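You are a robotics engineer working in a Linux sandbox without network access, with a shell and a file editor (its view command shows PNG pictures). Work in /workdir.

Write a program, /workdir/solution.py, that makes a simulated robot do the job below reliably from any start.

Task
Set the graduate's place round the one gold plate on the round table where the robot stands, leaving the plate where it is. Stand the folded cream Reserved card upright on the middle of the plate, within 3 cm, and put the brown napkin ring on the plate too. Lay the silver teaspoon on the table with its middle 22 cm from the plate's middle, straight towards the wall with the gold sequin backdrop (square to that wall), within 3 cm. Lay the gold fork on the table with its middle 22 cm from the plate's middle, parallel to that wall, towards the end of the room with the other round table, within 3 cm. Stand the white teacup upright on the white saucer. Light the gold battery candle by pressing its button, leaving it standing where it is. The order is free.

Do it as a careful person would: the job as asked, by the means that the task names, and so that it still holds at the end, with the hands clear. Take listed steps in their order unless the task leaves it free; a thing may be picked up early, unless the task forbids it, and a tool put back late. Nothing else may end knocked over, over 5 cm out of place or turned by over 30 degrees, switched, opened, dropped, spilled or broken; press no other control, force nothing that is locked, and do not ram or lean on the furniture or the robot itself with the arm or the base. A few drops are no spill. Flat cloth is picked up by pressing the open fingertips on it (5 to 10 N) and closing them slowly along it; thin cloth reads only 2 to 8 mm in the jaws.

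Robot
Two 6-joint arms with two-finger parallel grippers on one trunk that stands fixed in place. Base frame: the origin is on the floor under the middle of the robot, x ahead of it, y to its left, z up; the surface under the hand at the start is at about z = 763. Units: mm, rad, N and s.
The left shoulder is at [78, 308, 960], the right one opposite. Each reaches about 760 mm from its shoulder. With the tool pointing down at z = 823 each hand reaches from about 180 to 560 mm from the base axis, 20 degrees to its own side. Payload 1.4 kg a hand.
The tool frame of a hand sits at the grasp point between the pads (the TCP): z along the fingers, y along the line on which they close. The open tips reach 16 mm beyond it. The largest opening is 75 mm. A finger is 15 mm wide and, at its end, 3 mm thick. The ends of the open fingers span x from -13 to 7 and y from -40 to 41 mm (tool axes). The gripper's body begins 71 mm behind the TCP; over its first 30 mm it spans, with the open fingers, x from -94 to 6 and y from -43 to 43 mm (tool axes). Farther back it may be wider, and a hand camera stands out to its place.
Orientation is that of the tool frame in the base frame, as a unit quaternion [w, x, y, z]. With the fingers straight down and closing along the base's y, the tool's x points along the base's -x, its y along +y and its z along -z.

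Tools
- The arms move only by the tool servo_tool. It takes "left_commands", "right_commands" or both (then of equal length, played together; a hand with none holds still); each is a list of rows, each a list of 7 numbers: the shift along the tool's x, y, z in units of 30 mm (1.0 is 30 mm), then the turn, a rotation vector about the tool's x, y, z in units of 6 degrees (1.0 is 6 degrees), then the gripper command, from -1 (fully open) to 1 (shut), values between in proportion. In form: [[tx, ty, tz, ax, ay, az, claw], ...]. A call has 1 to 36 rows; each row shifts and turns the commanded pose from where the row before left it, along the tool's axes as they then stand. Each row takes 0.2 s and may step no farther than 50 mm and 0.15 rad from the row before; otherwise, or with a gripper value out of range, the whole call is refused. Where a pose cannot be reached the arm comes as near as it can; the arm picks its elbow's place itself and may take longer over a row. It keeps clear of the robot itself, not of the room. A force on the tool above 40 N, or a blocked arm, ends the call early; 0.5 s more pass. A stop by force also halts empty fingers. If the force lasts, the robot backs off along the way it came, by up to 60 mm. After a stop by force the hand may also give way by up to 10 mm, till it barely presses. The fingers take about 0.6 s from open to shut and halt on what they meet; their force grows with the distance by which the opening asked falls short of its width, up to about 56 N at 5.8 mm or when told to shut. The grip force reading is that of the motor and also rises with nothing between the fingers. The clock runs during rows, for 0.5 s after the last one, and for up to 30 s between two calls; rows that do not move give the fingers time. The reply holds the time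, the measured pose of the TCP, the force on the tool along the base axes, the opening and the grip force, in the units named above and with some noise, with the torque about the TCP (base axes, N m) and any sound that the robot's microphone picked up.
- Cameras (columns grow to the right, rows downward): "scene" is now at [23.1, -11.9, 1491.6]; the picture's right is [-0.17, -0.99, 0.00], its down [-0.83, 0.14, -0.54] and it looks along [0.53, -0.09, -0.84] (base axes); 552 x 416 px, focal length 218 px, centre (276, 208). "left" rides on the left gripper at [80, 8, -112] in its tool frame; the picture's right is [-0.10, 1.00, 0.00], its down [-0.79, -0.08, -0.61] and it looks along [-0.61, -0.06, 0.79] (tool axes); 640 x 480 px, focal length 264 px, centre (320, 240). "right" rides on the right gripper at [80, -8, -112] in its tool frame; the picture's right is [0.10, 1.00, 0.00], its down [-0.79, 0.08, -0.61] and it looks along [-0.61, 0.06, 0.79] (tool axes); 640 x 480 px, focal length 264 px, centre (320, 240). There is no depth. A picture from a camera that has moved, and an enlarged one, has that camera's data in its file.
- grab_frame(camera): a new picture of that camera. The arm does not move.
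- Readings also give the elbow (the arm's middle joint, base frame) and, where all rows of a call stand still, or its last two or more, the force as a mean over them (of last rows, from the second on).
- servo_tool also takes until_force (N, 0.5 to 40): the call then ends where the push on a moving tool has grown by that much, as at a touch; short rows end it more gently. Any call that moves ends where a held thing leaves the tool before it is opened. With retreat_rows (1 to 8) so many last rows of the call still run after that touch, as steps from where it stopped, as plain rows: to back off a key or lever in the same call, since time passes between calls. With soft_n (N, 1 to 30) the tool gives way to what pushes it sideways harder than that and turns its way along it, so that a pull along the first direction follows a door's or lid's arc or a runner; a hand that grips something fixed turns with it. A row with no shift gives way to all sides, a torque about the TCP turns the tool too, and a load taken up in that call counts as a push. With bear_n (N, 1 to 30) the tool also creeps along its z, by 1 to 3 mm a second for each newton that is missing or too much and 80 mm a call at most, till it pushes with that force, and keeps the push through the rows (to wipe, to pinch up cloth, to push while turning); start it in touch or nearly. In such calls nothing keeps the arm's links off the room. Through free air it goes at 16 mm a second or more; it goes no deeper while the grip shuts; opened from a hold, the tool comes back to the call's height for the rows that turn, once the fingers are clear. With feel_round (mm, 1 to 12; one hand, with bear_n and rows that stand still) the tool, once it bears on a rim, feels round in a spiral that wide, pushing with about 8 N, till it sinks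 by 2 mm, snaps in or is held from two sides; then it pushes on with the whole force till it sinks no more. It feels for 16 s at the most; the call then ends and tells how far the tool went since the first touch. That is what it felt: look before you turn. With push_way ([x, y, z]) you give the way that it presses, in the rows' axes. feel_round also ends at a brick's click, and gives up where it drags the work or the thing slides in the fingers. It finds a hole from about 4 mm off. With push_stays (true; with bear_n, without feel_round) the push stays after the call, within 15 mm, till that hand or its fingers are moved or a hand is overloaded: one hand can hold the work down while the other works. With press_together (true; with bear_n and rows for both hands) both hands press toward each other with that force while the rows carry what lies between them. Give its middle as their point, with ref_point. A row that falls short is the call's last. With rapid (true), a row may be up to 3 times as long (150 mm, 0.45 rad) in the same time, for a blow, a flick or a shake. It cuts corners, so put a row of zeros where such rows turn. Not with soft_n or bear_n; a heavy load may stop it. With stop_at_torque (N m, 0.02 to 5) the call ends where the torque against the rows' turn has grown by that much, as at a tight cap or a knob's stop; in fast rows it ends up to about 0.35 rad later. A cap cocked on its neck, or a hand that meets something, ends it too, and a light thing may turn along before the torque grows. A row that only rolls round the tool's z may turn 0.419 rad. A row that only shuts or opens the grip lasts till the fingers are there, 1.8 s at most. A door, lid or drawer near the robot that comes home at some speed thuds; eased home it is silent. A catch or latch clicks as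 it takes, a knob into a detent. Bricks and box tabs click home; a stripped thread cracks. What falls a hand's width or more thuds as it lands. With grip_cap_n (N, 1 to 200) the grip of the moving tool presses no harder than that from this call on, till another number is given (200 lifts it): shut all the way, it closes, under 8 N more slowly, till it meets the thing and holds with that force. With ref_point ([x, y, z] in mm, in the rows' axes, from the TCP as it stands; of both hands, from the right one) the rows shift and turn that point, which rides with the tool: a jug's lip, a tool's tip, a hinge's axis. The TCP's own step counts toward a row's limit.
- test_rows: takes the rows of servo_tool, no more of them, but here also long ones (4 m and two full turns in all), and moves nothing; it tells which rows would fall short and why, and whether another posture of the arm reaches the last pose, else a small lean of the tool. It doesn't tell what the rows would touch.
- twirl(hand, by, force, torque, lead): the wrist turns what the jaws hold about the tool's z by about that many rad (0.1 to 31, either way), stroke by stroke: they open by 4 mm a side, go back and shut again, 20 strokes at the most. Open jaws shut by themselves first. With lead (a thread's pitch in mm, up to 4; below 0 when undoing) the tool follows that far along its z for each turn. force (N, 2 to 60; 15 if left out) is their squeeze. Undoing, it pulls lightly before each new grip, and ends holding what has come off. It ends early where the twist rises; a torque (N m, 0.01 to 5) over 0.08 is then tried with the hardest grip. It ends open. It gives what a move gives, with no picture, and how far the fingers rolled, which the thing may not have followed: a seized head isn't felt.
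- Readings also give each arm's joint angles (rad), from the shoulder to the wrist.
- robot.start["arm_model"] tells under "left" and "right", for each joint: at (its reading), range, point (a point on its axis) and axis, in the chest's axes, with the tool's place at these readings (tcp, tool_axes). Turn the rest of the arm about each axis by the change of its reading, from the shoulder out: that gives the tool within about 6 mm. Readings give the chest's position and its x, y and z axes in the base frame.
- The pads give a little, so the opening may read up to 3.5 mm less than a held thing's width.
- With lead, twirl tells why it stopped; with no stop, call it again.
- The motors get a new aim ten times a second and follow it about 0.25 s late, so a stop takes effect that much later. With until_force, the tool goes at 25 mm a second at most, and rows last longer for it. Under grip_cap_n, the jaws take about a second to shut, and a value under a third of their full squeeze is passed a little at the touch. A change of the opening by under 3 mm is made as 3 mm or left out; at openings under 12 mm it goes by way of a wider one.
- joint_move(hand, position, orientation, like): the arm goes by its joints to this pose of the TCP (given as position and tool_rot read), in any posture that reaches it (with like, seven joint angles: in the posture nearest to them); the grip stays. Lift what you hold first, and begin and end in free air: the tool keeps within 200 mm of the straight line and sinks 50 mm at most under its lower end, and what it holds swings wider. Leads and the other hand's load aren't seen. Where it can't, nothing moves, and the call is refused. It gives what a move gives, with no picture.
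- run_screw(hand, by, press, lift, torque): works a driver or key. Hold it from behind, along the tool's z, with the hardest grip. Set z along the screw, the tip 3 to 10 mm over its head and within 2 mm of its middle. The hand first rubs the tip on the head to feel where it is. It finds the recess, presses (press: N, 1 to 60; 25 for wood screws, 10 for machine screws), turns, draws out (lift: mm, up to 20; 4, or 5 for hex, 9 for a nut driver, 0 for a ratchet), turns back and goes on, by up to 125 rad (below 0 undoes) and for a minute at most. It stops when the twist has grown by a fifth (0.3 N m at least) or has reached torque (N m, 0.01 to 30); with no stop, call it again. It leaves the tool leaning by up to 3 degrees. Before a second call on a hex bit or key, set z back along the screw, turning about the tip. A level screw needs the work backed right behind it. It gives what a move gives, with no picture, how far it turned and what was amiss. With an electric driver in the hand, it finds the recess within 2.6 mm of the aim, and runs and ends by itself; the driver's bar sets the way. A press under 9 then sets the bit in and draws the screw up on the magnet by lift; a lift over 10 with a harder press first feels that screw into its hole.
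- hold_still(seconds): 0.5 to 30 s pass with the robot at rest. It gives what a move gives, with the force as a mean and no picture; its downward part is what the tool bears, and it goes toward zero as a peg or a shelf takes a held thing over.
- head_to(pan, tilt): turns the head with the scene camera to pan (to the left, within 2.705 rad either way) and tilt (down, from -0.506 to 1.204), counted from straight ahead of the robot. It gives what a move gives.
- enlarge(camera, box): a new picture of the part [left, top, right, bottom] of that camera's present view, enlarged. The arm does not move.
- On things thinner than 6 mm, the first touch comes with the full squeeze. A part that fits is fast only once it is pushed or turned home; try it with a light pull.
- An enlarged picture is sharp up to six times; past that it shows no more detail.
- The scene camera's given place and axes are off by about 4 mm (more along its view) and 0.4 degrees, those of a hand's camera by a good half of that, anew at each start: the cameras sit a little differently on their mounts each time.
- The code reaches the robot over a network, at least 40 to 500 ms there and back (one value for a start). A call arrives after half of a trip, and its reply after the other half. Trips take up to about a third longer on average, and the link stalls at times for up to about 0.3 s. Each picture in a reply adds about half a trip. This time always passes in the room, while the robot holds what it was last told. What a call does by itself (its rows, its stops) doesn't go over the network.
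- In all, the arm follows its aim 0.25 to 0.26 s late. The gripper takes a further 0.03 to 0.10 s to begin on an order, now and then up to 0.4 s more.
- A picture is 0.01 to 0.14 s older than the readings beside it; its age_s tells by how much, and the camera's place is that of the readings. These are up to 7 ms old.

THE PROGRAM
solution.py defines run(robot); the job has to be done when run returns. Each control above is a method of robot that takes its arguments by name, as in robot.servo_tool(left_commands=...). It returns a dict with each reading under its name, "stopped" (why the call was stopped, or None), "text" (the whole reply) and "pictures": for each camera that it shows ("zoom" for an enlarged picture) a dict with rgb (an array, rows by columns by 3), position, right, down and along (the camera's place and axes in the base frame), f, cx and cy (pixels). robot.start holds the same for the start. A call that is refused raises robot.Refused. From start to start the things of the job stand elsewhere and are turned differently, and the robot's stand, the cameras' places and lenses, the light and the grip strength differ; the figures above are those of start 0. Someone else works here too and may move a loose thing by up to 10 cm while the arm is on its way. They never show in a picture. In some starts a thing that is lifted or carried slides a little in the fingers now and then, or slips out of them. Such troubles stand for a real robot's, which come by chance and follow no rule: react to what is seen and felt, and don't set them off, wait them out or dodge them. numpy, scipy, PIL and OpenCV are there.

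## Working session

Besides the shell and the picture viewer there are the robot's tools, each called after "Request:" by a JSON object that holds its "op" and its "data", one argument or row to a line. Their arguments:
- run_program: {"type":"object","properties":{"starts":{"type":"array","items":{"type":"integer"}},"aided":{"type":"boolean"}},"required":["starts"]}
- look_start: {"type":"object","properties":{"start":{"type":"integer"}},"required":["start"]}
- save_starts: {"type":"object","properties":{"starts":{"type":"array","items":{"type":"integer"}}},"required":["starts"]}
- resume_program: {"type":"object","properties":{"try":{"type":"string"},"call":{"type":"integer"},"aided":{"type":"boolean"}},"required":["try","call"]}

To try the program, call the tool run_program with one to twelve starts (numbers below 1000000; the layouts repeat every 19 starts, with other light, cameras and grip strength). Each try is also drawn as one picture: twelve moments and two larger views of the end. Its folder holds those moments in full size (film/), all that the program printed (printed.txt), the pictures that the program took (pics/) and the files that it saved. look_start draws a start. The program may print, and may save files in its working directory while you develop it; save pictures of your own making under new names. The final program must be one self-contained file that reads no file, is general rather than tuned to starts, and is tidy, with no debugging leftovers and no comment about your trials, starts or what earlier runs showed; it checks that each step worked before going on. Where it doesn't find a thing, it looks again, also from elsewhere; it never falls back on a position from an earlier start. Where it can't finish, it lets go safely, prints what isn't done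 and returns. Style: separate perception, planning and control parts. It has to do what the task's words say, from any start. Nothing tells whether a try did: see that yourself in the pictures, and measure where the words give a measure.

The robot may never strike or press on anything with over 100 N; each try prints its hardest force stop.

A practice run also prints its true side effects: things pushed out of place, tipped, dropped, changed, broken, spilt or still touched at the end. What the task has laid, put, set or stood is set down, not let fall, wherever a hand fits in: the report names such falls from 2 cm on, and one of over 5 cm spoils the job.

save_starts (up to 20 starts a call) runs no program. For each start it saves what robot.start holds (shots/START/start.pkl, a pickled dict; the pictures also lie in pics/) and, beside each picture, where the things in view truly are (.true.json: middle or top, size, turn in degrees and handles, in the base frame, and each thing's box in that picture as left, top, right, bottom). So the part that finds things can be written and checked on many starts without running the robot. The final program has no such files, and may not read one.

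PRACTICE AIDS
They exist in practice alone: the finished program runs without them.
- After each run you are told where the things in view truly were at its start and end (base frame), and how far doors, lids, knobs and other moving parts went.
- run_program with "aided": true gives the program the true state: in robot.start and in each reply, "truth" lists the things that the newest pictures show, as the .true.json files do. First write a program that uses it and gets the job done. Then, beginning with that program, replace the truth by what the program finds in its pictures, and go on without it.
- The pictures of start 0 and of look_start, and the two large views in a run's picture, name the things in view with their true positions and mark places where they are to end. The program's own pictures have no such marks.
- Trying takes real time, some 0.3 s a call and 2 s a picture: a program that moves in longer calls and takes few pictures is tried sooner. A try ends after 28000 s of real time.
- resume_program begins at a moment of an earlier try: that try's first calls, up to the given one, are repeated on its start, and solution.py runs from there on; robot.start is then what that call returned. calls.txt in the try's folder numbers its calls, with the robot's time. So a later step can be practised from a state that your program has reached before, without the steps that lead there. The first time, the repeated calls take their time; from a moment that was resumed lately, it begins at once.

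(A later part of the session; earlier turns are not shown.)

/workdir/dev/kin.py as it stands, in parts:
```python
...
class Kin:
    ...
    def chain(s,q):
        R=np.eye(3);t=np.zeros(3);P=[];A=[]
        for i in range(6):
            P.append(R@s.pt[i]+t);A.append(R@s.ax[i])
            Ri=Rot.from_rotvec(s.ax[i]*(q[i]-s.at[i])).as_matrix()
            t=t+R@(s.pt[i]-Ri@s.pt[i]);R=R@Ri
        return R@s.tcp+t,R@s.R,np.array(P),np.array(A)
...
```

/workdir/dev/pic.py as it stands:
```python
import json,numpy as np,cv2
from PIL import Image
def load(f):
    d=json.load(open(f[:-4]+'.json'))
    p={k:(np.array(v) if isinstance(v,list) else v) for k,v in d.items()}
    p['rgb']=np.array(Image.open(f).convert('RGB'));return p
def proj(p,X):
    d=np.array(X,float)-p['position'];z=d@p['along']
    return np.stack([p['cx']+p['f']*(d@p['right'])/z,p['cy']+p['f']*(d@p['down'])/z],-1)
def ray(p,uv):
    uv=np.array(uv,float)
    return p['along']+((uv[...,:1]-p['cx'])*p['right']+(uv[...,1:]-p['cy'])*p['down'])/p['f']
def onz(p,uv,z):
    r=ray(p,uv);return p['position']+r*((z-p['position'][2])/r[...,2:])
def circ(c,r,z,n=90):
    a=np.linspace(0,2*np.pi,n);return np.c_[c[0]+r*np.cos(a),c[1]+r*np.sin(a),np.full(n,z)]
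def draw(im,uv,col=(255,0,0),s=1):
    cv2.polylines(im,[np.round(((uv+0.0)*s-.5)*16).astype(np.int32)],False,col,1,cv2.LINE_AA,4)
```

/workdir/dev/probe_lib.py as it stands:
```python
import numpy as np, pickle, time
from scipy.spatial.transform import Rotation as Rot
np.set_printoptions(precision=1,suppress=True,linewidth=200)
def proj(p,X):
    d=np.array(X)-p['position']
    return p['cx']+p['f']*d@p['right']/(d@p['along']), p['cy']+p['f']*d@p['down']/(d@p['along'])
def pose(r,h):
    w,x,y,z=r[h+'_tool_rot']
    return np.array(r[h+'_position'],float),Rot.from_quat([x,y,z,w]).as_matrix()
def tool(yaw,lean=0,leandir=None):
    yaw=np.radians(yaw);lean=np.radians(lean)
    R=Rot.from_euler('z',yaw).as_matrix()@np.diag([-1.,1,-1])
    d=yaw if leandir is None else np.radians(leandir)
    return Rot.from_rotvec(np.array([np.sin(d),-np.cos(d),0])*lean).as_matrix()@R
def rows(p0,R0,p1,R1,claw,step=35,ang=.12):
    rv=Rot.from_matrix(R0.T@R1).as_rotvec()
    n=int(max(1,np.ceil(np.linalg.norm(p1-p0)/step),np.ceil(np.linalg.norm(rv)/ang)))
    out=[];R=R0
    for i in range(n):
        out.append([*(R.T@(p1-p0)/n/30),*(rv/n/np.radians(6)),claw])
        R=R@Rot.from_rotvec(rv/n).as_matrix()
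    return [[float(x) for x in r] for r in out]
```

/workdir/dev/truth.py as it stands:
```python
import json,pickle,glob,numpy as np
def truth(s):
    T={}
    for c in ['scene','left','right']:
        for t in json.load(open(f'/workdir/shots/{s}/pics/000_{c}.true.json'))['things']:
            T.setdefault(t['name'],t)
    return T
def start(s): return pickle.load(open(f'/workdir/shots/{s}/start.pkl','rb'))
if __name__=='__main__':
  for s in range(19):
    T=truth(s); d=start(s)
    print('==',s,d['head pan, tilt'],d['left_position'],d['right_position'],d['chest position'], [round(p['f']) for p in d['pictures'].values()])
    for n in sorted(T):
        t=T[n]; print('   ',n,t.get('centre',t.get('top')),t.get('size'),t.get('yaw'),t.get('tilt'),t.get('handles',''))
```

View /workdir/dev/s.png

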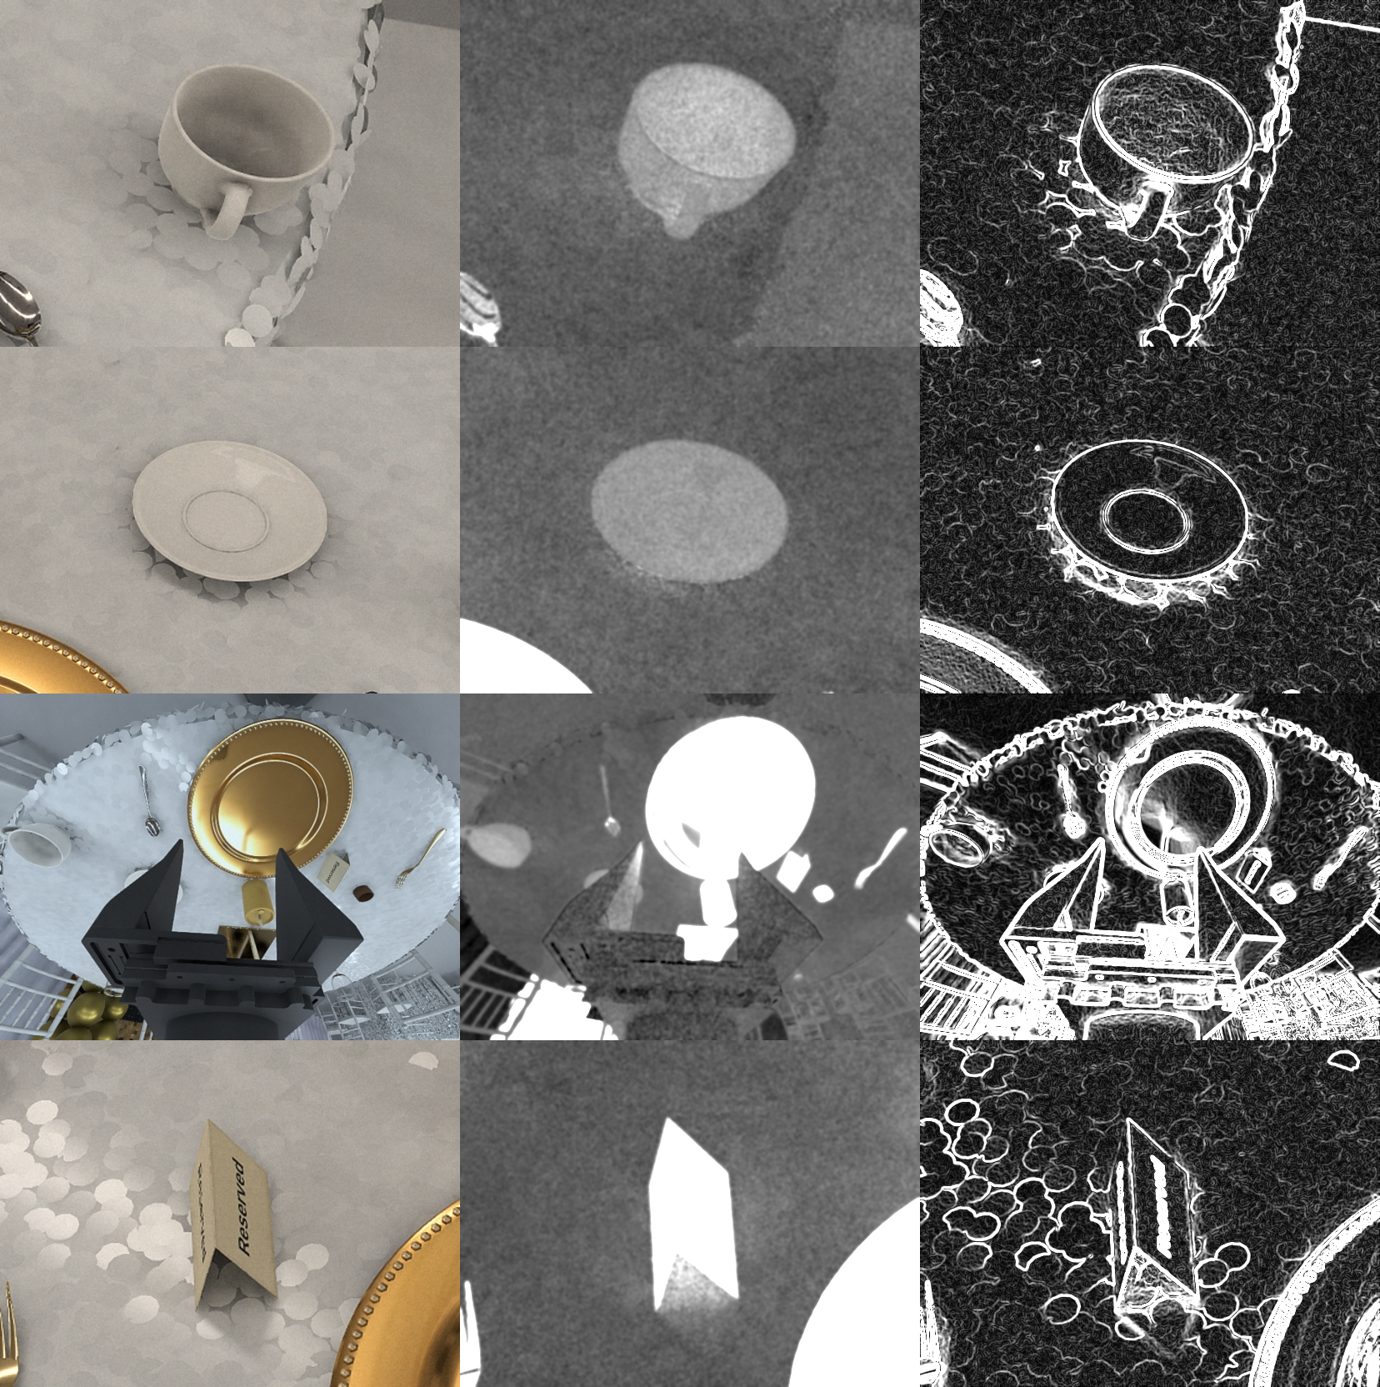

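```bash
cd /workdir/dev; cat > study.py <<'E'
from pic import *
from truth import *
import pickle
from scipy.spatial.transform import Rotation as Rot
from scipy.optimize import least_squares
from scipy.ndimage import map_coordinates as mc
np.set_printoptions(precision=1,suppress=True,linewidth=200)
def cloud(name,t):
    c=t['centre']
    if name=='charger plate': return circ(c,166,779,120)
    if name=='battery candle': return np.r_[circ(c,37.5,859,40),circ(c,35,863,40),circ(c,37.5,765,40)]
    if name=='napkin ring': return np.r_[circ(c,23,791,24),circ(c,23,763,24)]
    if name=='saucer': return circ(c,74.5,782,60)
    if name=='table card': return np.array([[c[0]+a,c[1]+b,z] for a in(-45,45) for b,z in((-22.5,763),(0,819),(22.5,763))])
def outline(p,X,step=5):
    if ((X-p['position'])@p['along']).min()<20:
        X=X[(X-p['position'])@p['along']>20]
        if len(X)<3: return np.zeros((0,3)),np.zeros((0,2))
    uv=proj(p,X);h=cv2.convexHull(uv.astype(np.float32),returnPoints=False)[:,0]
    P=[];N=[]
    for a,b in zip(h,np.roll(h,-1)):
        d=uv[b]-uv[a];L=np.linalg.norm(d)
        if L<1e-6 or np.linalg.norm(X[a]-X[b])>110: continue
        n=max(1,int(round(L/step)))
        for t in (np.arange(n)+.5)/n: P.append(X[a]+t*(X[b]-X[a]));N.append([d[1]/L,-d[0]/L])
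    return np.array(P),np.array(N)
def moved(p,x,piv):
    R=Rot.from_rotvec(np.radians(x[:3])).as_matrix();q=dict(p)
    for k in('right','down','along'): q[k]=R@p[k]
    q['position']=R@(p['position']-piv)+piv+x[3:];return q
def fit(p,T,piv,names=('charger plate','battery candle','napkin ring','table card','saucer'),x0=None,sched=(40,30,20,12,8,5,4,3)):
    im=p['rgb'].astype(np.float32);L=np.log(cv2.GaussianBlur(im,(0,0),.7)+4);w=L[...,0]-L[...,2]
    w=w-np.median(w[im.mean(2)>120]);dark=(im.mean(2)<90)&(w<.25)
    dark=cv2.dilate(cv2.morphologyEx(dark.astype(np.uint8),cv2.MORPH_OPEN,np.ones((5,5))),np.ones((7,7)))
    x=np.zeros(6) if x0 is None else x0
    for K in sched:
        q=moved(p,x,piv);PP=[];NN=[];UU=[];cnt={}
        for n in names:
            if n not in T or 'centre' not in T[n] or (n=='saucer' and K>12): continue
            P,N=outline(q,cloud(n,T[n]))
            if not len(P): continue
            uv=proj(q,P);k=np.arange(-K,K+.1,.5)
            S=uv[:,None]+k[None,:,None]*N[:,None]
            v=mc(w,[S[...,1]-.5,S[...,0]-.5],order=1,cval=np.nan)
            top={'saucer':.06,'table card':.25}.get(n,.7)
            v=np.clip(v,0,top);g=np.nan_to_num(v[:,:-4]-v[:,4:]);j=g.argmax(1);i=np.arange(len(j))
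            ww=np.clip(g-.6*g.max(1,keepdims=True),0,None)*(abs(np.arange(g.shape[1])[None]-j[:,None])<=4)
            off=(ww*k[2:-2]).sum(1)/(ww.sum(1)+1e-9);U=uv+off[:,None]*N
            ok=(g[i,j]>top*.25)&(mc(dark,[U[:,1],U[:,0]],order=0,cval=1)==0)
            PP.append(P[ok]);NN.append(N[ok]);UU.append(U[ok]);cnt[n[:8]]=int(ok.sum())
        P,N,U=map(np.concatenate,(PP,NN,UU))
        f=lambda x:np.r_[((proj(moved(p,x,piv),P)-U)*N).sum(1),x[:3]/5,x[3:]/15]
        s=least_squares(f,x,loss='cauchy',f_scale=max(.6,K/8));x=s.x
    sd=np.sqrt(np.diag(np.linalg.inv(s.jac.T@s.jac)))
    return x,np.median(abs(f(x)[:-6])),sd,cnt
if __name__=='__main__':
  import sys
  out=[]
  for s in(0,1,6):
    st,log=pickle.load(open(f'../runs/006_start{s}/log.pkl','rb'));T=truth(s)
    for h,r,p in log:
        piv=np.array(r[h+'_position'])
        x,e,sd,cnt=fit(p,T,piv)
        out.append((s,h,r,p,x,e,sd))
        if s==0 or s==1 and h=='right':print(s,h[0],piv,x,round(e,2),sd.round(1))
  pickle.dump(out,open('study.pkl','wb'))
E
python3 study.py
```

```text
0 r [ 381.6 -202.2  961. ] [-2.2  2.8 -0.8 -0.4 -5.9  6.8] 0.31 [0.1 0.2 0.1 0.7 0.5 0.6]
0 r [ 450.4 -133.7  932.7] [-2.5  2.3 -1.3 -3.8 -9.   1.6] 0.18 [0.2 0.3 0.1 1.3 1.  0.2]
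0 r [ 381.4 -200.1  958.2] [-2.4  2.8 -0.4 -1.4 -4.4  6.4] 0.32 [0.1 0.2 0.1 0.7 0.5 0.6]
0 r [ 298.8 -260.8  955.5] [-1.7  2.4 -1.1 -9.7 -3.1  5.6] 0.34 [0.3 0.3 0.1 1.1 1.6 1. ]
0 r [ 379.5 -204.6  959.7] [-2.2  2.5 -0.8 -1.  -6.5  5.9] 0.27 [0.1 0.2 0.1 0.8 0.5 0.7]
0 r [ 498.8 -124.3  965.7] [-2.2  2.5 -1.7 -6.2 -8.6 -3.7] 0.18 [0.1 0.1 0.1 0.8 0.7 0.3]
0 r [401.4 -99.8 902.8] [ -3.1   1.   -1.3  -1.3 -10.9   4.1] 0.22 [0.2 0.2 0.2 0.6 1.  0.3]
0 r [400.8 -58.2 925.2] [-4.7  0.9 -1.1 -3.8 -0.1  0.1] 0.4 [0.2 0.3 0.1 1.1 0.8 0.5]
0 r [ 479.7 -260.6  899.1] [-1.6  3.  -0.8 -4.8 -3.4  1.9] 0.29 [0.1 0.1 0.  0.3 0.2 0.2]
0 r [ 520.  -297.3  924.6] [-0.8  3.1 -1.  -5.1 -3.7 -1.5] 0.27 [0.1 0.1 0.1 0.5 0.3 0.4]
0 r [ 351.2 -301.2  878.2] [-1.4  2.7 -0.3 -2.4 -3.1  4.5] 0.34 [0.1 0.1 0.1 0.5 0.4 0.5]
0 r [ 449.3 -329.3  898.3] [-0.2  3.8 -0.9 -3.6  0.2 -3.4] 0.39 [0.1 0.2 0.1 0.6 0.3 0.6]
0 r [ 479.2 -174.2 1014.5] [-1.   3.1 -1.4 -5.4 -8.5 -8.8] 0.23 [0.1 0.2 0.1 0.8 0.6 0.5]
0 r [ 329.4 -152.7  981.9] [ -2.5   2.3  -0.7  -5.7 -13.3   6.1] 0.33 [0.1 0.2 0.1 0.8 0.7 1. ]
0 l [382.8 152.2 961. ] [ 2.1 -1.2 -2.5 -1.   1.4  2.3] 0.36 [0.1 0.1 0.2 1.2 0.6 0.9]
0 l [401.8  51.6 931.9] [ 1.9 -1.2 -2.7  2.7  2.9 -0.6] 0.54 [0.1 0.2 0.1 0.7 0.5 0.6]
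0 l [381.3 146.3 954.6] [ 2.2 -1.2 -2.8 -1.4 -0.2  2.2] 0.4 [0.1 0.1 0.1 1.1 0.6 0.7]
0 l [300.2 200.3 958.8] [ 2.1 -1.1 -2.7 -2.   1.3  3. ] 0.26 [0.1 0.2 0.2 1.3 0.9 1.2]
0 l [379.2 152.5 959.9] [ 2.1 -1.3 -2.4 -1.1  1.5  2.3] 0.38 [0.1 0.1 0.1 1.1 0.6 1. ]
0 l [416.7 -76.9 962.7] [ 2.8 -2.4 -1.3 -2.  -1.5 -1.9] 0.36 [0.1 0.2 0.1 1.  0.8 0.3]
0 l [441.9  18.6 935.2] [ 2.1 -0.1 -2.3  2.3  0.4  2. ] 0.59 [0.1 0.2 0.1 1.  0.4 0.6]
0 l [420.4 101.2 896. ] [ 1.2 -1.8 -2.5  2.5  0.8 -3.6] 0.26 [0.1 0.3 0.2 1.  0.6 1. ]
0 l [518.8 123.5 933. ] [ 2.6 -1.2 -2.5 -0.  -1.   2. ] 0.42 [0.1 0.1 0.1 0.7 0.3 0.3]
0 l [448.1 200.2 898.7] [ 2.2 -1.2 -2.3 -3.1  1.   0.6] 0.43 [0.1 0.1 0.2 1.1 0.5 0.7]
0 l [ 497.8   31.3 1012.7] [ 1.8 11.6  0.6 49.5  1.1 26.6] 1.0 [0.4 0.3 0.4 2.2 2.  1.9]
0 l [323.1   1.5 981.2] [ 1.1 -2.4 -2.9 -0.8  6.  -1.9] 0.4 [0.2 0.2 0.1 0.9 0.7 0.9]
1 r [ 310.5 -270.5  959.8] [ 2.3  3.2  0.8 -1.3 -3.4  4.1] 0.3 [0.1 0.2 0.1 0.9 0.5 0.7]
1 r [ 377.2 -203.9  930.4] [ 1.   3.   0.6 -5.2 -6.   1.6] 0.16 [0.1 0.2 0.1 0.9 0.5 0.2]
1 r [ 310.7 -271.2  958.7] [ 2.3  3.   1.  -1.4 -2.5  3.7] 0.25 [0.1 0.2 0.1 0.8 0.5 0.6]
1 r [ 231.  -332.2  960.5] [  2.5   1.3  -0.1 -10.2   6.6   4.7] 0.33 [0.2 0.2 0.2 0.9 1.  1. ]
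1 r [ 307.5 -272.6  959.4] [ 2.3  3.   0.8 -1.1 -3.5  4.3] 0.27 [0.1 0.2 0.1 0.8 0.5 0.7]
1 r [ 429.1 -191.8  961.8] [ 0.5  3.   1.2 -5.1 -6.7 -3.6] 0.23 [0.1 0.1 0.1 0.6 0.7 0.2]
1 r [ 332.8 -170.   903.8] [ 0.3  3.3  0.  -1.5 -8.   1.5] 0.22 [0.2 0.2 0.2 0.6 1.  0.3]
1 r [ 331.7 -129.1  928.5] [-0.9  1.9 -0.1 -7.4  3.2  2.6] 0.38 [0.2 0.3 0.1 1.  0.7 0.6]
1 r [ 409.3 -330.5  901.1] [ 2.7  2.3  0.9 -2.8 -1.3  0.9] 0.31 [0.1 0.1 0.1 0.4 0.2 0.3]
1 r [ 448.  -368.8  924.5] [ 2.8  2.4  1.1 -1.3 -0.6 -2.7] 0.37 [0.1 0.1 0.1 0.7 0.3 0.6]
1 r [ 280.4 -370.8  879.6] [3.2 2.5 1.2 2.  1.2 2.2] 0.31 [0.2 0.2 0.1 0.5 0.4 0.7]
1 r [ 376.9 -400.1  900.4] [ 3.   1.8  1.8  2.2  4.4 -2.8] 0.47 [0.1 0.2 0.1 0.6 0.4 0.7]
1 r [ 411.3 -241.  1012.1] [ 0.8  3.   1.8 -4.2 -5.4 -7. ] 0.27 [0.1 0.2 0.1 1.  0.7 0.6]
1 r [ 264.1 -220.3  983.2] [ 0.4  4.3  0.4 -3.2 -2.1  8.4] 0.43 [0.1 0.2 0.1 1.  0.7 1.2]
```

```bash
cd /workdir/dev; sed -i 's/    return x,np.median(abs(f(x)\[:-6\])),sd,cnt/    return x,np.median(abs(f(x)[:-6])),sd,(P,N,U,s.jac.T@s.jac)/; s/out.append((s,h,r,p,x,e,sd))/out.append((s,h,r,p,x,e,sd,cnt))/; s/^        if s==0 or.*$//' study.py; python3 study.py; cat > study2.py <<'E'
from study import *
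from kin import Kin
D=pickle.load(open('study.pkl','rb'))
def jac(k,q):
    p,R,P,A=k.chain(q);return np.r_[A.T,np.radians(1)*np.cross(A,p-P).T],R,P,A,p
for s in(0,1,6):
  for h in('right','left'):
    k=Kin(start(s),h);d=[e for e in D if e[0]==s and e[1]==h and e[5]<.65]
    for model in('joint','joint+mount','joint+mount+sag'):
        A=[];b=[];M=[]
        for _,_,r,p,x,e,sd,(P,N,U,H) in d:
            q=np.array(r[h+'_joint angles'])[k.idx];J,R,Pj,Aj,tcp=jac(k,q)
            cols=[J];pri=[3]*6
            if 'mount' in model:
                c=p['position']-tcp
                cols.append(np.r_[np.c_[R,0*R],np.c_[np.radians(1)*np.cross(R.T,-c).T,R]]);pri+=[.3]*3+[2.5]*3
            if 'sag' in model:
                m=[(.5*(Pj[1]+Pj[2]),1.3,1),(.5*(Pj[2]+Pj[3]),1.,2),(Pj[4],.45,3),(Pj[5],.4,4),(tcp-R[:,2]*100-R[:,0]*44,.7,5)]
                tau=np.array([sum(np.cross(c-Pj[j],[0,0,-9.81*mm])@Aj[j] for c,mm,l in m if l>=j)/1000 for j in range(6)])
                cols.append((J*tau)[:,1:]);pri+=[1]*5
            Lc=np.linalg.cholesky(np.linalg.inv(np.linalg.inv(H)+np.diag([.1**2]*3+[.7**2]*3))).T
            M.append(np.hstack(cols));A.append(Lc@M[-1]);b.append(Lc@x)
        A=np.vstack(A+[np.diag(1/np.array(pri))]);b=np.r_[np.concatenate(b),np.zeros(len(pri))]
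        z=np.linalg.lstsq(A,b)[0];res=np.array([e[4]-m@z for e,m in zip(d,M)])
        print(s,h[0],model.ljust(16),'rms',np.sqrt((res**2).mean(0)),z[:6],z[6:12],(z[12:]*10))
E
python3 study2.py
```

```text
0 r joint            rms [0.6 0.4 0.3 2.9 3.4 2. ] [-0.1  1.5 -2.6  4.2  1.4  0.7] [] []
0 r joint+mount      rms [0.5 0.4 0.3 2.6 3.3 1.8] [ 0.2  2.  -2.1  3.4  1.6  0.9] [-0.1 -0.3  0.1  1.  -1.9 -5.2] []
0 r joint+mount+sag  rms [0.5 0.4 0.3 2.5 3.1 1.4] [-0.   2.4 -4.5  4.4  1.5  0.7] [-0.  -0.3  0.   1.3 -0.9  1.2] [ -0.8   2.4   5.5 -32.    0. ]
0 l joint            rms [0.4 0.6 0.3 2.3 1.9 2.4] [ 0.8 -0.1 -0.   0.1  2.1 -2.1] [] []
0 l joint+mount      rms [0.4 0.5 0.3 2.2 2.  2.2] [ 0.6  0.2 -0.1 -0.2  1.6 -2.2] [-0.5  0.1  0.1  1.2 -1.7 -2.4] []
0 l joint+mount+sag  rms [0.3 0.4 0.3 2.  1.9 2.2] [ 0.5 -1.3 -0.7 -0.3  1.6 -2.3] [-0.5  0.3  0.1 -0.5 -2.1 -0.2] [ 0.9  2.1  0.5 -1.3 -0. ]
1 r joint            rms [0.6 0.7 0.4 3.1 3.3 2.2] [-1.3  1.8 -2.6  3.7 -2.4 -1.8] [] []
1 r joint+mount      rms [0.4 0.6 0.4 2.8 3.4 1.8] [-0.8  2.2 -2.2  3.3 -2.1 -1.4] [-0.2 -0.5  0.1  1.6 -2.7 -2.4] []
1 r joint+mount+sag  rms [0.5 0.6 0.4 2.7 3.1 1.6] [-1.2  2.5 -4.   4.3 -2.1 -1.8] [-0.1 -0.5  0.   1.8 -1.1  4. ] [ -0.9   1.2   7.8 -30.6  -0. ]
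1 l joint            rms [ 2.5  5.3  1.  22.2  6.7 14.4] [ 0.2  0.  -1.   2.7  2.2  2.8] [] []
1 l joint+mount      rms [ 2.3  5.   1.  22.7  6.3 13.6] [ 0.7 -2.7  4.9 -2.6  2.9  2.9] [  0.6   2.7  -0.2 -10.9   5.3 -10.3] []
1 l joint+mount+sag  rms [ 2.3  4.9  0.9 22.6  6.3 12.1] [ 0.5 -2.9 14.1 -2.5  2.7  2.7] [ 0.4  2.5 -0.2 -9.5  4.2 -5.5] [  0.5 -19.2  25.9  53.    0. ]
6 r joint            rms [ 2.1  1.2  0.7 23.9  4.1 23.7] [-0.3 -2.5  1.6 -1.1  0.4  2.5] [] []
6 r joint+mount      rms [ 2.   1.2  0.7 23.6  3.5 22.8] [ 0.9 -1.   0.6 -1.1  1.2  3.3] [-0.4 -1.   0.2  8.7 -5.4 -2.5] []
6 r joint+mount+sag  rms [ 2.   1.   0.7 23.4  3.8 22.4] [ 0.8 -4.2  2.3 -0.8  1.   3.2] [-0.3 -0.6  0.2  7.4 -5.4  2.3] [  3.2  -3.4  10.2 -12.    0. ]
6 l joint            rms [0.5 0.9 0.7 4.5 5.2 3.3] [-3.2  2.2 -3.   5.2 -3.6  1.5] [] []
6 l joint+mount      rms [0.3 0.8 0.5 3.8 4.  2.8] [-2.   2.9 -2.8  4.7 -3.5  2.1] [ 0.  -0.3 -0.4  0.8 11.8 -5. ] []
6 l joint+mount+sag  rms [0.4 0.7 0.4 4.  3.9 3.2] [-2.   3.3 -0.9  5.5 -3.5  2.1] [ 0.1 -0.4 -0.4  2.  11.5  0.6] [-0.3 -6.  13.  22.1 -0. ]
```

```bash
cd /workdir/dev; cat > study3.py <<'E'
from study import *
from kin import Kin
np.set_printoptions(precision=2)
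D=pickle.load(open('study.pkl','rb'))
def jac(k,q):
    p,R,P,A=k.chain(q);return np.r_[A.T,np.radians(1)*np.cross(A,p-P).T],R,P,A,p
for s,h in((0,'right'),(1,'right'),(0,'left'),(6,'right'),(6,'left')):
    T=truth(s);k=Kin(start(s),h);d=[e for e in D if e[0]==s and e[1]==h and e[5]<.6 and np.abs(e[4][3:]).max()<20]
    pre=[]
    for _,_,r,p,x,e,sd,(P,N,U,H) in d:
        q=np.array(r[h+'_joint angles'])[k.idx];J,R,Pj,Aj,tcp=jac(k,q)
        c=p['position']-tcp
        m=[(.5*(Pj[1]+Pj[2]),1.3,1),(.5*(Pj[2]+Pj[3]),1.,2),(Pj[4],.45,3),(Pj[5],.4,4),(tcp-R[:,2]*100-R[:,0]*44,.7,5)]
        tau=np.array([sum(np.cross(c-Pj[j],[0,0,-9.81*mm])@Aj[j] for c,mm,l in m if l>=j)/1000 for j in range(6)])
        M=np.c_[J,np.r_[np.c_[R,0*R],np.c_[np.radians(1)*np.cross(R.T,-c).T,R]],(J*tau)[:,1:5],J*np.sin(q),J*np.cos(q)]
        G=[]
        for n,rad in(('charger plate',170),('saucer',80),('battery candle',40)):
            v=P-T[n]['centre'];v[:,2]=0;L=np.linalg.norm(v,axis=1);mm=(L<rad)[:,None]
            G+=[mm*v/L[:,None],mm*np.array([0,0,1.])*((P[:,2:]>770))]
        pre.append((p,tcp,M,P,N,U,np.array(G),x))
    for name,pri in(('joint+mount',[3]*6+[.3]*3+[2]*3+[1e-4]*16),('+sag',[3]*6+[.3]*3+[2]*3+[1]*4+[1e-4]*12),('+harm',[3]*6+[.3]*3+[2]*3+[1]*4+[1]*12),('free',None)):
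        free=pri is None
        pri=np.array((pri or [1e-4]*28)+[3]*6+[.01,.02]+([5,5,5,15,15,15]*len(pre) if free else []))
        def f(z,split=False):
            z=z*pri;o=[]
            for i,(p,tcp,M,P,N,U,G,x0) in enumerate(pre):
                x=z[36+6*i:42+6*i] if free else M@z[:28]
                uv=proj(moved(p,x,tcp),P+np.tensordot(z[28:34],G,1))-[320,240]
                uv=uv*(1+z[34]+z[35]*(uv**2).sum(1,keepdims=True)/264**2)+[320,240]
                o.append(((uv-U)*N).sum(1))
            return o if split else np.r_[np.concatenate(o),z/pri]
        z=least_squares(f,np.zeros(len(pri)),loss='soft_l1',f_scale=.5,max_nfev=30).x
        e=[np.median(abs(o)) for o in f(z,True)];z=z*pri
        print(s,h[0],name.ljust(11),'med %.2f max %.2f'%(np.mean(e),max(e)),'dq',z[:6],'sag',z[12:16],'shape',z[28:34].round(1),z[34:36]*100)
        if free and s==0 and h=='right':print(z[36:].reshape(-1,6).round(1))
E
python3 study3.py
```

```text
0 r joint+mount med 1.32 max 3.88 dq [-0.17  1.01  0.16  1.43  1.17  0.72] sag [-0.  0.  0. -0.] shape [ 2.2 -2.1  2.1  3.6  0.6  1.4] [-2.33 -0.15]
0 r +sag        med 1.14 max 3.66 dq [-0.35  1.98 -3.24  3.28  1.17  0.48] sag [-0.08  0.24  0.39 -6.4 ] shape [ 1.  -1.9  2.1  1.8  0.3  0.8] [-1.36 -0.39]
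0 r +harm       med 0.55 max 1.09 dq [-1.3   3.65 -8.03  1.42 12.97  0.51] sag [0.01 0.7  0.56 5.53] shape [-0.   1.4  0.9  1.7 -0.5  0.6] [ 1.03 -0.05]
0 r free        med 0.28 max 0.43 dq [0. 0. 0. 0. 0. 0.] sag [0. 0. 0. 0.] shape [-0.7  1.8  1.2  0.9 -0.4  0. ] [-0.16 -0.05]
[[ -2.4   2.8  -1.1  -0.3  -4.5   7.4]
 [ -2.6   2.2  -1.3  -3.4  -8.1   2.1]
 [ -2.5   2.8  -0.7  -1.4  -3.    7.1]
 [ -1.9   2.5  -1.1  -8.2  -1.6   6.1]
 [ -2.4   2.7  -1.1  -0.5  -4.9   6.9]
 [ -2.3   2.9  -1.7  -3.5  -7.5  -3.6]
 [ -3.2   1.4  -1.3   0.3 -10.3   4.7]
 [ -4.8   0.9  -1.   -3.4  -0.4   0.2]
 [ -1.7   2.8  -1.1  -5.9  -2.4   3.1]
 [ -1.    2.8  -1.2  -6.5  -2.2   0.3]
 [ -1.5   2.7  -0.7  -3.   -1.4   5.3]
 [ -0.4   3.9  -1.2  -4.8   1.4  -1.4]
 [ -1.4   3.2  -1.6  -3.6  -5.5  -7.8]
 [ -2.7   2.1  -1.   -5.6 -11.1   5. ]]
1 r joint+mount med 1.31 max 3.87 dq [-1.03  2.12 -1.57  2.51 -2.14 -2.45] sag [-0.  0.  0. -0.] shape [ 2.5 -1.6  2.4  3.  -0.   1.5] [-1.18  0.91]
1 r +sag        med 1.08 max 3.93 dq [-1.42  2.29 -3.65  4.06 -2.27 -2.01] sag [-0.06  0.1   0.74 -4.23] shape [ 1.7 -2.2  2.2  2.3 -0.2  1.6] [0.03 0.44]
1 r +harm       med 0.50 max 0.80 dq [ -1.62   5.44 -15.42  -1.04   4.15  -1.98] sag [-0.42  0.69  0.07 -3.04] shape [-0.   0.7  1.3  2.3 -0.8  0.5] [1.02 0.24]
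1 r free        med 0.27 max 0.55 dq [0. 0. 0. 0. 0. 0.] sag [0. 0. 0. 0.] shape [-0.6  0.8  1.5  0.9 -0.7 -0.1] [-0.39  0.22]
0 l joint+mount med 0.71 max 1.05 dq [ 0.6  -0.11  1.26 -1.3   1.96 -2.09] sag [ 0.  0.  0. -0.] shape [ 0.3  0.9  1.9  4.5 -1.2  1.3] [-0.77  0.06]
0 l +sag        med 0.68 max 0.97 dq [ 0.6  -1.51  3.11 -1.78  1.92 -2.1 ] sag [ 0.06 -0.24  0.63 -5.4 ] shape [ 0.3  0.5  1.9  4.6 -1.3  1.2] [-0.47  0.11]
0 l +harm       med 0.59 max 0.82 dq [ 1.44 -6.92  3.25 -2.65  1.76 -2.53] sag [ 0.33 -0.35  0.46 -0.02] shape [-0.2  1.3  1.5  3.9 -1.4  1.2] [0.38 0.18]
0 l free        med 0.34 max 0.60 dq [0. 0. 0. 0. 0. 0.] sag [0. 0. 0. 0.] shape [-0.5  0.4  1.   2.3 -1.2 -0. ] [ 0.19 -0.04]
6 r joint+mount med 0.72 max 1.29 dq [-0.04 -0.37 -0.33 -0.51  0.24  2.67] sag [ 0. -0. -0. -0.] shape [-0.3  0.6  0.6  1.1 -0.8 -0.3] [-0.82 -0.26]
6 r +sag        med 0.63 max 1.41 dq [-0.18 -1.75  1.48 -1.25  0.03  2.58] sag [ 0.11 -0.2   0.46 -1.42] shape [-1.   1.4  0.6  1.5 -0.7 -0.5] [-0.87 -0.6 ]
6 r +harm       med 0.58 max 1.25 dq [ 0.79 -0.42 -0.38 -1.01 -0.12  2.81] sag [ 0.14 -0.39  0.81  5.49] shape [-0.8  1.1  0.6  1.6 -0.7 -0.6] [-0.51 -0.54]
6 r free        med 0.31 max 0.41 dq [0. 0. 0. 0. 0. 0.] sag [0. 0. 0. 0.] shape [-0.8  1.1  0.8  1.6 -0.8 -0.1] [-0.75 -0.5 ]
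6 l joint+mount med 0.92 max 1.30 dq [-2.19  2.05 -0.99  3.57 -3.21  3.7 ] sag [-0.  0.  0. -0.] shape [-1.3  6.9 -3.7 10.2 -2.   3.8] [ 0.4  -1.09]
6 l +sag        med 0.85 max 1.39 dq [-1.44  5.62 -1.51  4.93 -1.77  4.27] sag [ -0.21  -0.48   0.92 -10.9 ] shape [-1.8  5.  -1.4  6.9 -1.7  2.2] [-1.73 -0.59]
6 l +harm       med 0.45 max 0.74 dq [ -9.64  -1.99  11.49  24.15  -2.03 -10.42] sag [  0.49  -1.59  -0.23 -65.82] shape [-1.2  0.4  1.5  2.8 -1.2 -0.7] [-1.14 -0.74]
6 l free        med 0.26 max 0.37 dq [0. 0. 0. 0. 0. 0.] sag [0. 0. 0. 0.] shape [-1.2  0.7  0.4 -0.1 -1.3 -0.9] [ 0.31 -0.01]
```

```bash
cd /workdir/dev; python3 - <<'E'
from study import *
from probe_lib import pose
np.set_printoptions(precision=3)
for s in range(0,10):
    d=start(s);o=[]
    for h in('right','left'):
        p=d['pictures'][h];t,R=pose(d,h)
        g=cv2.GaussianBlur(p['rgb'].max(2).astype(np.float32),(0,0),.5)
        big=cv2.resize(g,None,fx=4,fy=4,interpolation=cv2.INTER_CUBIC)
        tips=[]
        for x0,x1 in((235,265),(375,405)):
            w=big[190*4:235*4,x0*4:x1*4];m=w<(np.median(w[:20])+w.min())/2
            n,lab=cv2.connectedComponents(m.astype(np.uint8));m=lab==np.bincount(lab[-1][lab[-1]>0]).argmax()
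            ys,xs=np.nonzero(m);y=ys.min();tips+=[round(x0+xs[ys<y+6].mean()/4,1),round(190+y/4,1)]
        o+=[(R.T@(p['position']-t)).round(1),(R.T@p['along']),np.array(tips)]
    print(s,*o)
    if s==0:
        for h in('right','left'):
            p=d['pictures'][h];t,R=pose(d,h);print(proj(p,t+np.array([[0,-38,16],[0,38,16],[7,-38,16],[7,38,16],[0,0,0]])@R.T).round(1).ravel())
E
```

```text
0 [  78.3   -7.7 -111.3] [-0.61  0.06  0.79] [250.  199.  387.8 211. ] [  79.3    8.1 -111.9] [-0.609 -0.06   0.791] [249.4 214.  390.9 201.8]
[251.9 206.2 385.9 217.3 251.1 195.  389.1 206.7 320.  228.2]
[253.8 218.6 386.8 207.5 250.7 208.2 387.5 196.4 319.2 229.5]
1 [  79.2   -9.  -111.5] [-0.61   0.061  0.79 ] [249.9 201.5 388.2 212.5] [  79.3    7.5 -111.9] [-0.609 -0.059  0.791] [252.4 211.8 394.3 198.5]
2 [  79.8   -9.3 -111.2] [-0.609  0.06   0.791] [251.  201.2 391.1 214. ] [  79.6    7.2 -112.2] [-0.609 -0.06   0.791] [250.8 214.2 389.8 202.2]
3 [  81.1   -8.  -111.1] [-0.61   0.059  0.79 ] [245.3 200.5 387.6 212.8] [  80.2    7.3 -111.9] [-0.61  -0.061  0.79 ] [251.3 211.2 398.  199. ]
4 [  78.3   -7.7 -111.6] [-0.609  0.06   0.791] [250.7 203.5 387.7 215.2] [  79.3    8.3 -111.8] [-0.609 -0.06   0.791] [247.5 213.8 391.2 200.8]
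5 [  80.9   -7.2 -111.5] [-0.608  0.06   0.792] [247.6 200.5 391.7 212.8] [  80.1    7.8 -112.4] [-0.609 -0.059  0.791] [254.6 211.5 394.3 199. ]
6 [  80.    -9.  -111.4] [-0.607  0.059  0.792] [237.9 192.8 388.8 211.8] [  79.5    7.3 -112.3] [-0.608 -0.059  0.792] [244.4 210.  385.  197.8]
7 [  78.5   -8.8 -111.4] [-0.61  0.06  0.79] [246.7 197.2 392.2 209.5] [  78.9    7.7 -112.1] [-0.61 -0.06  0.79] [249.  214.2 386.  203. ]
8 [  80.3   -8.4 -111.9] [-0.607  0.06   0.792] [249.5 193.5 389.5 205.8] [  79.2    7.5 -112.1] [-0.606 -0.059  0.793] [245.8 210.2 384.2 198.5]
9 [  80.3   -8.2 -111.5] [-0.608  0.06   0.792] [244.  200.2 384.4 212.5] [  79.7    7.7 -112.1] [-0.606 -0.06   0.793] [246.9 214.  386.8 202. ]
```

```bash
cd /workdir; cat dev/probe_lib.py > solution.py; cat >> solution.py <<'E'
def run(robot):
    r=robot.start
    log=[];out=open('out.txt','w')
    cmd={h:pose(r,h) for h in('left','right')}
    def go(h,p,R,claw=-1,step=35,**k):
        nonlocal r
        p0,R0=cmd[h]; p=np.array(p,float)
        r=robot.servo_tool(**{h+'_commands':rows(p0,R0,p,R,claw,step)},**k)
        cmd[h]=(p,R)
        p1,R1=pose(r,h)
        print(h[0],p,'at',p1,'err',p1-p,r[h+'_force'],r['stopped'],r['time_s'],file=out)
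    def zoom(p,X,w):
        u,v=proj(p,X)
        z=robot.enlarge(camera='scene',box=[int(u-w),int(v-w*.75),int(u+w),int(v+w*.75)])
        log.append((pose(r,'right'),z['pictures']['zoom']))
    robot.head_to(pan=-0.2,tilt=0.95)
    p=robot.grab_frame(camera='scene')['pictures']['scene']
    go('right',[400,-200,1050],tool(20,45),claw=1)
    z=np.array([.45,.8,.4]);v=np.array([330,-60,1150])-p['position'];v/=np.linalg.norm(v)
    z-=v*(z@v);z/=np.linalg.norm(z)
    go('right',[420,-80,1150],tool(45,90),claw=1)
    R=np.c_[np.cross(-v,z),-v,z]
    print(R,robot.test_rows(right_commands=rows(*cmd['right'],np.array([360,-20,1180.]),R,1))['text'],file=out)
    go('right',[360,-20,1180],R,claw=1)
    zoom(p,np.array([360,-20,1180])-70*z,95)
    zoom(p,np.array([360,-20,1180])-10*z,36)
    go('right',[420,-80,1150],tool(45,90),claw=1)
    go('right',[400,-250,1000],tool(10,25),claw=1)
    # settling and touching
    tgt=np.array([540,-300,830.]);R=tool(10,25)
    go('right',tgt,R,claw=1)
    for i in range(4):
        go('right',cmd['right'][0]+tgt-pose(r,'right')[0],R,claw=1)
    for z in list(range(820,754,-5))+[760,765,770,775,780,790,800]:
        go('right',[540,-300,z],R,claw=1)
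    for F in(3,6,10):
        go('right',[540,-300,820],R,claw=1)
        go('right',[540,-300,755],R,claw=1,step=4,until_force=F)
        print(r['text'][:0],[l for l in r['text'].split('\n') if not l.startswith(('left','chest','head'))],file=out)
        r=robot.servo_tool(right_commands=[[0,0,0,0,0,0,1]]);print('zero row',pose(r,'right')[0],r['right_force'],file=out)
        cmd['right']=pose(r,'right')
    pickle.dump(log,open('log.pkl','wb'))
E
```

```text
(no output)
```

Request:
{"op": "run_program", "data": {
  "starts": [0]
}}

```text
start 0: the program ran to its end; ended at 53 s after 45 calls; force stops 0; side effects: none; picture: runs/007_start0/film.png
truly, at the start (base frame, mm): table card middle [586.0, 103.0, 791.0], turned 0.0 degrees; charger top [431.0, -106.0, 767.0], turned -135.0 degrees; teaspoon middle [397.0, -424.0, 770.0], turned 0.0 degrees; front round table top [1025.0, -106.0, 763.0], turned -135.0 degrees; fork middle [478.0, 232.0, 771.0], turned 0.0 degrees; napkin ring middle [756.0, 261.0, 777.0], turned -43.0 degrees; teacup middle [495.0, -572.0, 794.0], turned 146.0 degrees; gold candle button middle [632.0, -99.0, 858.0], slid to -0.0 (shut 0.0, open 2.0); charger plate middle [431.0, -106.0, 772.0], turned -135.0 degrees; battery candle middle [651.0, -99.0, 825.0], turned -90.0 degrees; saucer middle [647.0, -384.0, 773.0], turned 137.0 degrees
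truly, at the end (base frame, mm): table card middle [586.0, 103.0, 791.0], turned 0.0 degrees; charger top [431.0, -106.0, 767.0], turned -135.0 degrees; teaspoon middle [397.0, -424.0, 770.0], turned 0.0 degrees; front round table top [1025.0, -106.0, 763.0], turned -135.0 degrees; fork middle [478.0, 232.0, 771.0], turned 0.0 degrees; napkin ring middle [756.0, 261.0, 777.0], turned -43.0 degrees; saucer top [647.0, -384.0, 769.0], turned 137.0 degrees; gold candle button middle [632.0, -99.0, 858.0], slid to -0.0 (shut 0.0, open 2.0); saucer middle [647.0, -384.0, 773.0], turned 137.0 degrees; charger plate middle [431.0, -106.0, 772.0], turned -135.0 degrees; battery candle middle [651.0, -99.0, 825.0], turned -90.0 degrees
truly, parts that move: gold candle button slides from 0 (shut) to 2 (open) mm: -0 at the start, -0 to -0 on the way, -0 at the end
```

```bash
cd /workdir; cut -c1-420 runs/007_start0/out.txt | sed "s/'right_joint angles.*//"; cd dev; python3 - <<'E'
from study import *
log=pickle.load(open('../runs/007_start0/log.pkl','rb'))
ims=[]
for ((t,R),p),(z0,z1,x0,x1,s) in zip(log,[(-220,40,-110,110,3),(-70,30,-60,25,7.8)]):
    zz,xx=np.meshgrid(np.arange(z0,z1,1/s),np.arange(x0,x1,1/s))
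    uv=proj(p,t+zz[...,None]*R[:,2]+xx[...,None]*R[:,0]).astype(np.float32)
    im=cv2.remap(p['rgb'],uv[...,0]-.5,uv[...,1]-.5,cv2.INTER_CUBIC)
    im=(255*(im/255.)**.6).astype(np.uint8)
    g=20 if s<5 else 10
    for z in range(z0//g*g,z1,g): cv2.line(im,(int((z-z0)*s),0),(int((z-z0)*s),999),(255,0,0) if z==0 else(0,160,255));cv2.putText(im,str(z),(int((z-z0)*s),12),0,.4,(255,255,0))
    for x in range(x0//g*g,x1,g): cv2.line(im,(0,int((x-x0)*s)),(999,int((x-x0)*s)),(255,0,0) if x==0 else(0,160,255));cv2.putText(im,str(x),(0,int((x-x0)*s)),0,.4,(255,255,0))
    ims.append(im[:660])
Image.fromarray(np.hstack(ims)).save('s.png')
p=load('../runs/003_start0/pics/007_scene.png')
for z in(763,800,850,893):print(z,onz(p,[[406,274],[459,375],[85,343]],z)[:,:2].round().ravel())
E
```

```text
r [ 400. -200. 1050.] at [ 401.  -201.5 1048.6] err [ 1.  -1.5 -1.4] [0.7, -2.5, 0.2] None 3.7
r [ 420.  -80. 1150.] at [ 419.9  -82.8 1154.6] err [-0.1 -2.8  4.6] [0.2, -1.9, 1.6] None 6.0
[[-0.6 -0.7  0.5]
 [ 0.6  0.1  0.8]
 [-0.6  0.7  0.3]] every row is in reach
r [ 360.  -20. 1180.] at [ 358.2  -19.7 1182.7] err [-1.8  0.3  2.7] [-0.9, 0.0, 2.5] None 8.8
r [ 420.  -80. 1150.] at [ 421.4  -80.7 1143.5] err [ 1.4 -0.7 -6.5] [0.4, -0.1, -4.8] None 11.9
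r [ 400. -250. 1000.] at [ 399.6 -248.8 1000.6] err [-0.4  1.2  0.6] [-0.8, 1.8, -0.2] None 15.0
r [ 540. -300.  830.] at [ 533.5 -299.1  834.3] err [-6.5  0.9  4.3] [-8.1, 1.1, 0.6] None 17.1
r [ 546.5 -300.9  825.7] at [ 543.6 -299.8  830.8] err [-2.9  1.1  5.1] [-9.7, 1.9, 0.5] None 18.0
r [ 542.9 -301.1  824.9] at [ 542.8 -300.3  829.9] err [-0.1  0.8  5. ] [5.0, 1.5, 0.4] None 18.9
r [ 540.1 -300.8  825. ] at [ 539.4 -300.4  826.2] err [-0.7  0.4  1.2] [2.6, 1.1, 0.6] None 19.8
r [ 540.7 -300.4  828.8] at [ 538.7 -300.2  826.5] err [-2.   0.2 -2.3] [-0.6, 0.4, -3.2] None 20.7
r [ 540. -300.  820.] at [ 543.1 -300.4  826.6] err [ 3.1 -0.4  6.6] [0.6, 1.0, 2.0] None 21.6
r [ 540. -300.  815.] at [ 542.2 -299.9  823.4] err [2.2 0.1 8.4] [0.2, -0.3, 1.7] None 22.5
r [ 540. -300.  810.] at [ 541.6 -300.2  816.9] err [ 1.6 -0.2  6.9] [-3.4, 1.0, 2.5] None 23.4
r [ 540. -300.  805.] at [ 542.4 -299.3  812.7] err [2.4 0.7 7.7] [1.8, -0.1, 2.3] None 24.3
r [ 540. -300.  800.] at [ 542.2 -300.5  806.9] err [ 2.2 -0.5  6.9] [0.7, 1.0, 1.1] None 25.2
r [ 540. -300.  795.] at [ 542.4 -300.7  802. ] err [ 2.4 -0.7  7. ] [0.6, 1.3, 2.5] None 26.1
r [ 540. -300.  790.] at [ 543.1 -300.7  797.2] err [ 3.1 -0.7  7.2] [0.3, 1.3, 2.5] None 27.1
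r [ 540. -300.  785.] at [ 543.3 -300.7  792.6] err [ 3.3 -0.7  7.6] [-0.1, 0.7, 2.2] None 28.0
r [ 540. -300.  780.] at [ 543.  -300.7  787.2] err [ 3.  -0.7  7.2] [2.2, 0.3, 1.2] None 28.9
r [ 540. -300.  775.] at [ 543.1 -299.4  784.9] err [3.1 0.6 9.9] [4.3, -1.0, 2.9] None 29.8
r [ 540. -300.  770.] at [ 542.9 -300.6  784.6] err [ 2.9 -0.6 14.6] [-1.9, -0.1, 5.5] None 30.7
r [ 540. -300.  765.] at [ 543.  -300.5  784.3] err [ 3.  -0.5 19.3] [-0.7, -0.5, 8.3] None 31.6
r [ 540. -300.  760.] at [ 543.  -300.5  783.7] err [ 3.  -0.5 23.7] [-3.3, 0.8, 9.7] None 32.5
r [ 540. -300.  755.] at [ 543.  -300.2  783.3] err [ 3.  -0.2 28.3] [-4.1, -1.4, 12.0] None 33.5
r [ 540. -300.  760.] at [ 543.1 -300.8  783.8] err [ 3.1 -0.8 23.8] [-3.8, 0.2, 9.5] None 34.4
r [ 540. -300.  765.] at [ 543.1 -300.7  784.2] err [ 3.1 -0.7 19.2] [-2.6, 0.6, 7.1] None 35.3
r [ 540. -300.  770.] at [ 542.7 -300.4  784.2] err [ 2.7 -0.4 14.2] [-6.1, 0.5, 6.1] None 36.2
r [ 540. -300.  775.] at [ 542.9 -299.4  784.9] err [2.9 0.6 9.9] [-1.8, -0.2, 4.4] None 37.1
r [ 540. -300.  780.] at [ 542.9 -299.9  785.4] err [2.9 0.1 5.4] [-2.9, -0.4, 1.1] None 38.0
r [ 540. -300.  790.] at [ 541.1 -299.4  786.3] err [ 1.1  0.6 -3.7] [1.4, 0.5, -0.9] None 39.0
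r [ 540. -300.  800.] at [ 534.8 -299.5  791.9] err [-5.2  0.5 -8.1] [0.3, 0.3, -2.4] None 39.9
r [ 540. -300.  820.] at [ 536.4 -300.7  814.1] err [-3.6 -0.7 -5.9] [0.0, 0.2, -2.6] None 40.8
r [ 540. -300.  755.] at [ 536.7 -300.4  814.2] err [-3.3 -0.4 59.2] [-0.8, 0.1, -0.5] stopped in row 1 (right hand): the force on the tool changed by as much as was asked; the commanded pose now lies on the row's line, as far along as the tool got 41.7
 ['time_s: 41.7', 'right_position: [536.7, -300.4, 814.2]', 'right_tool_rot: [0.208, -0.084, 0.974, 0.016]', 'right_force: [-0.8, 0.1, -0.5]', 'right_torque: [0.01, 0.0, -0.01]', 'right_grip_width: 0.0', 'right_grasp_force: 39.8', 
zero row [ 536.7 -300.4  814.2] [0.0, 0.1, 0.5]
r [ 540. -300.  820.] at [ 537.5 -300.4  815.6] err [-2.5 -0.4 -4.4] [8.3, 0.0, -2.0] None 43.7
r [ 540. -300.  755.] at [ 538.1 -299.7  786.2] err [-1.9  0.3 31.2] [-1.3, 0.3, -1.0] stopped in row 12 (right hand): the force on the tool changed by as much as was asked; the commanded pose now lies on the row's line, as far along as the tool got 46.7
 ['time_s: 46.7', 'right_position: [538.1, -299.7, 786.2]', 'right_tool_rot: [0.215, -0.085, 0.973, 0.018]', 'right_force: [-1.3, 0.3, -1.0]', 'right_torque: [-0.02, -0.05, 0.01]', 'right_grip_width: 0.0', 'right_grasp_force: 40.0', 
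zero row [ 538.2 -300.1  786.3] [0.6, -0.4, -1.3]
r [ 540. -300.  820.] at [ 535.5 -299.1  814.5] err [-4.5  0.9 -5.5] [-0.3, 0.3, -3.4] None 48.5
r [ 540. -300.  755.] at [ 541.7 -300.2  785.8] err [ 1.7 -0.2 30.8] [-1.4, 0.6, 0.7] stopped in row 16 (right hand): the force on the tool changed by as much as was asked; the commanded pose now lies on the row's line, as far along as the tool got 52.4
 ['time_s: 52.4', 'right_position: [541.7, -300.2, 785.8]', 'right_tool_rot: [0.215, -0.084, 0.973, 0.019]', 'right_force: [-1.4, 0.6, 0.7]', 'right_torque: [0.01, 0.05, 0.02]', 'right_grip_width: 0.0', 'right_grasp_force: 39.7', 
zero row [ 542.7 -300.   785.4] [2.1, 0.9, 1.0]
763 [ 180. -496.  -96. -488.  181.  512.]
800 [ 172. -472.  -90. -464.  173.  486.]
850 [ 162. -439.  -82. -432.  162.  450.]
893 [ 153. -411.  -75. -404.  153.  419.]
```

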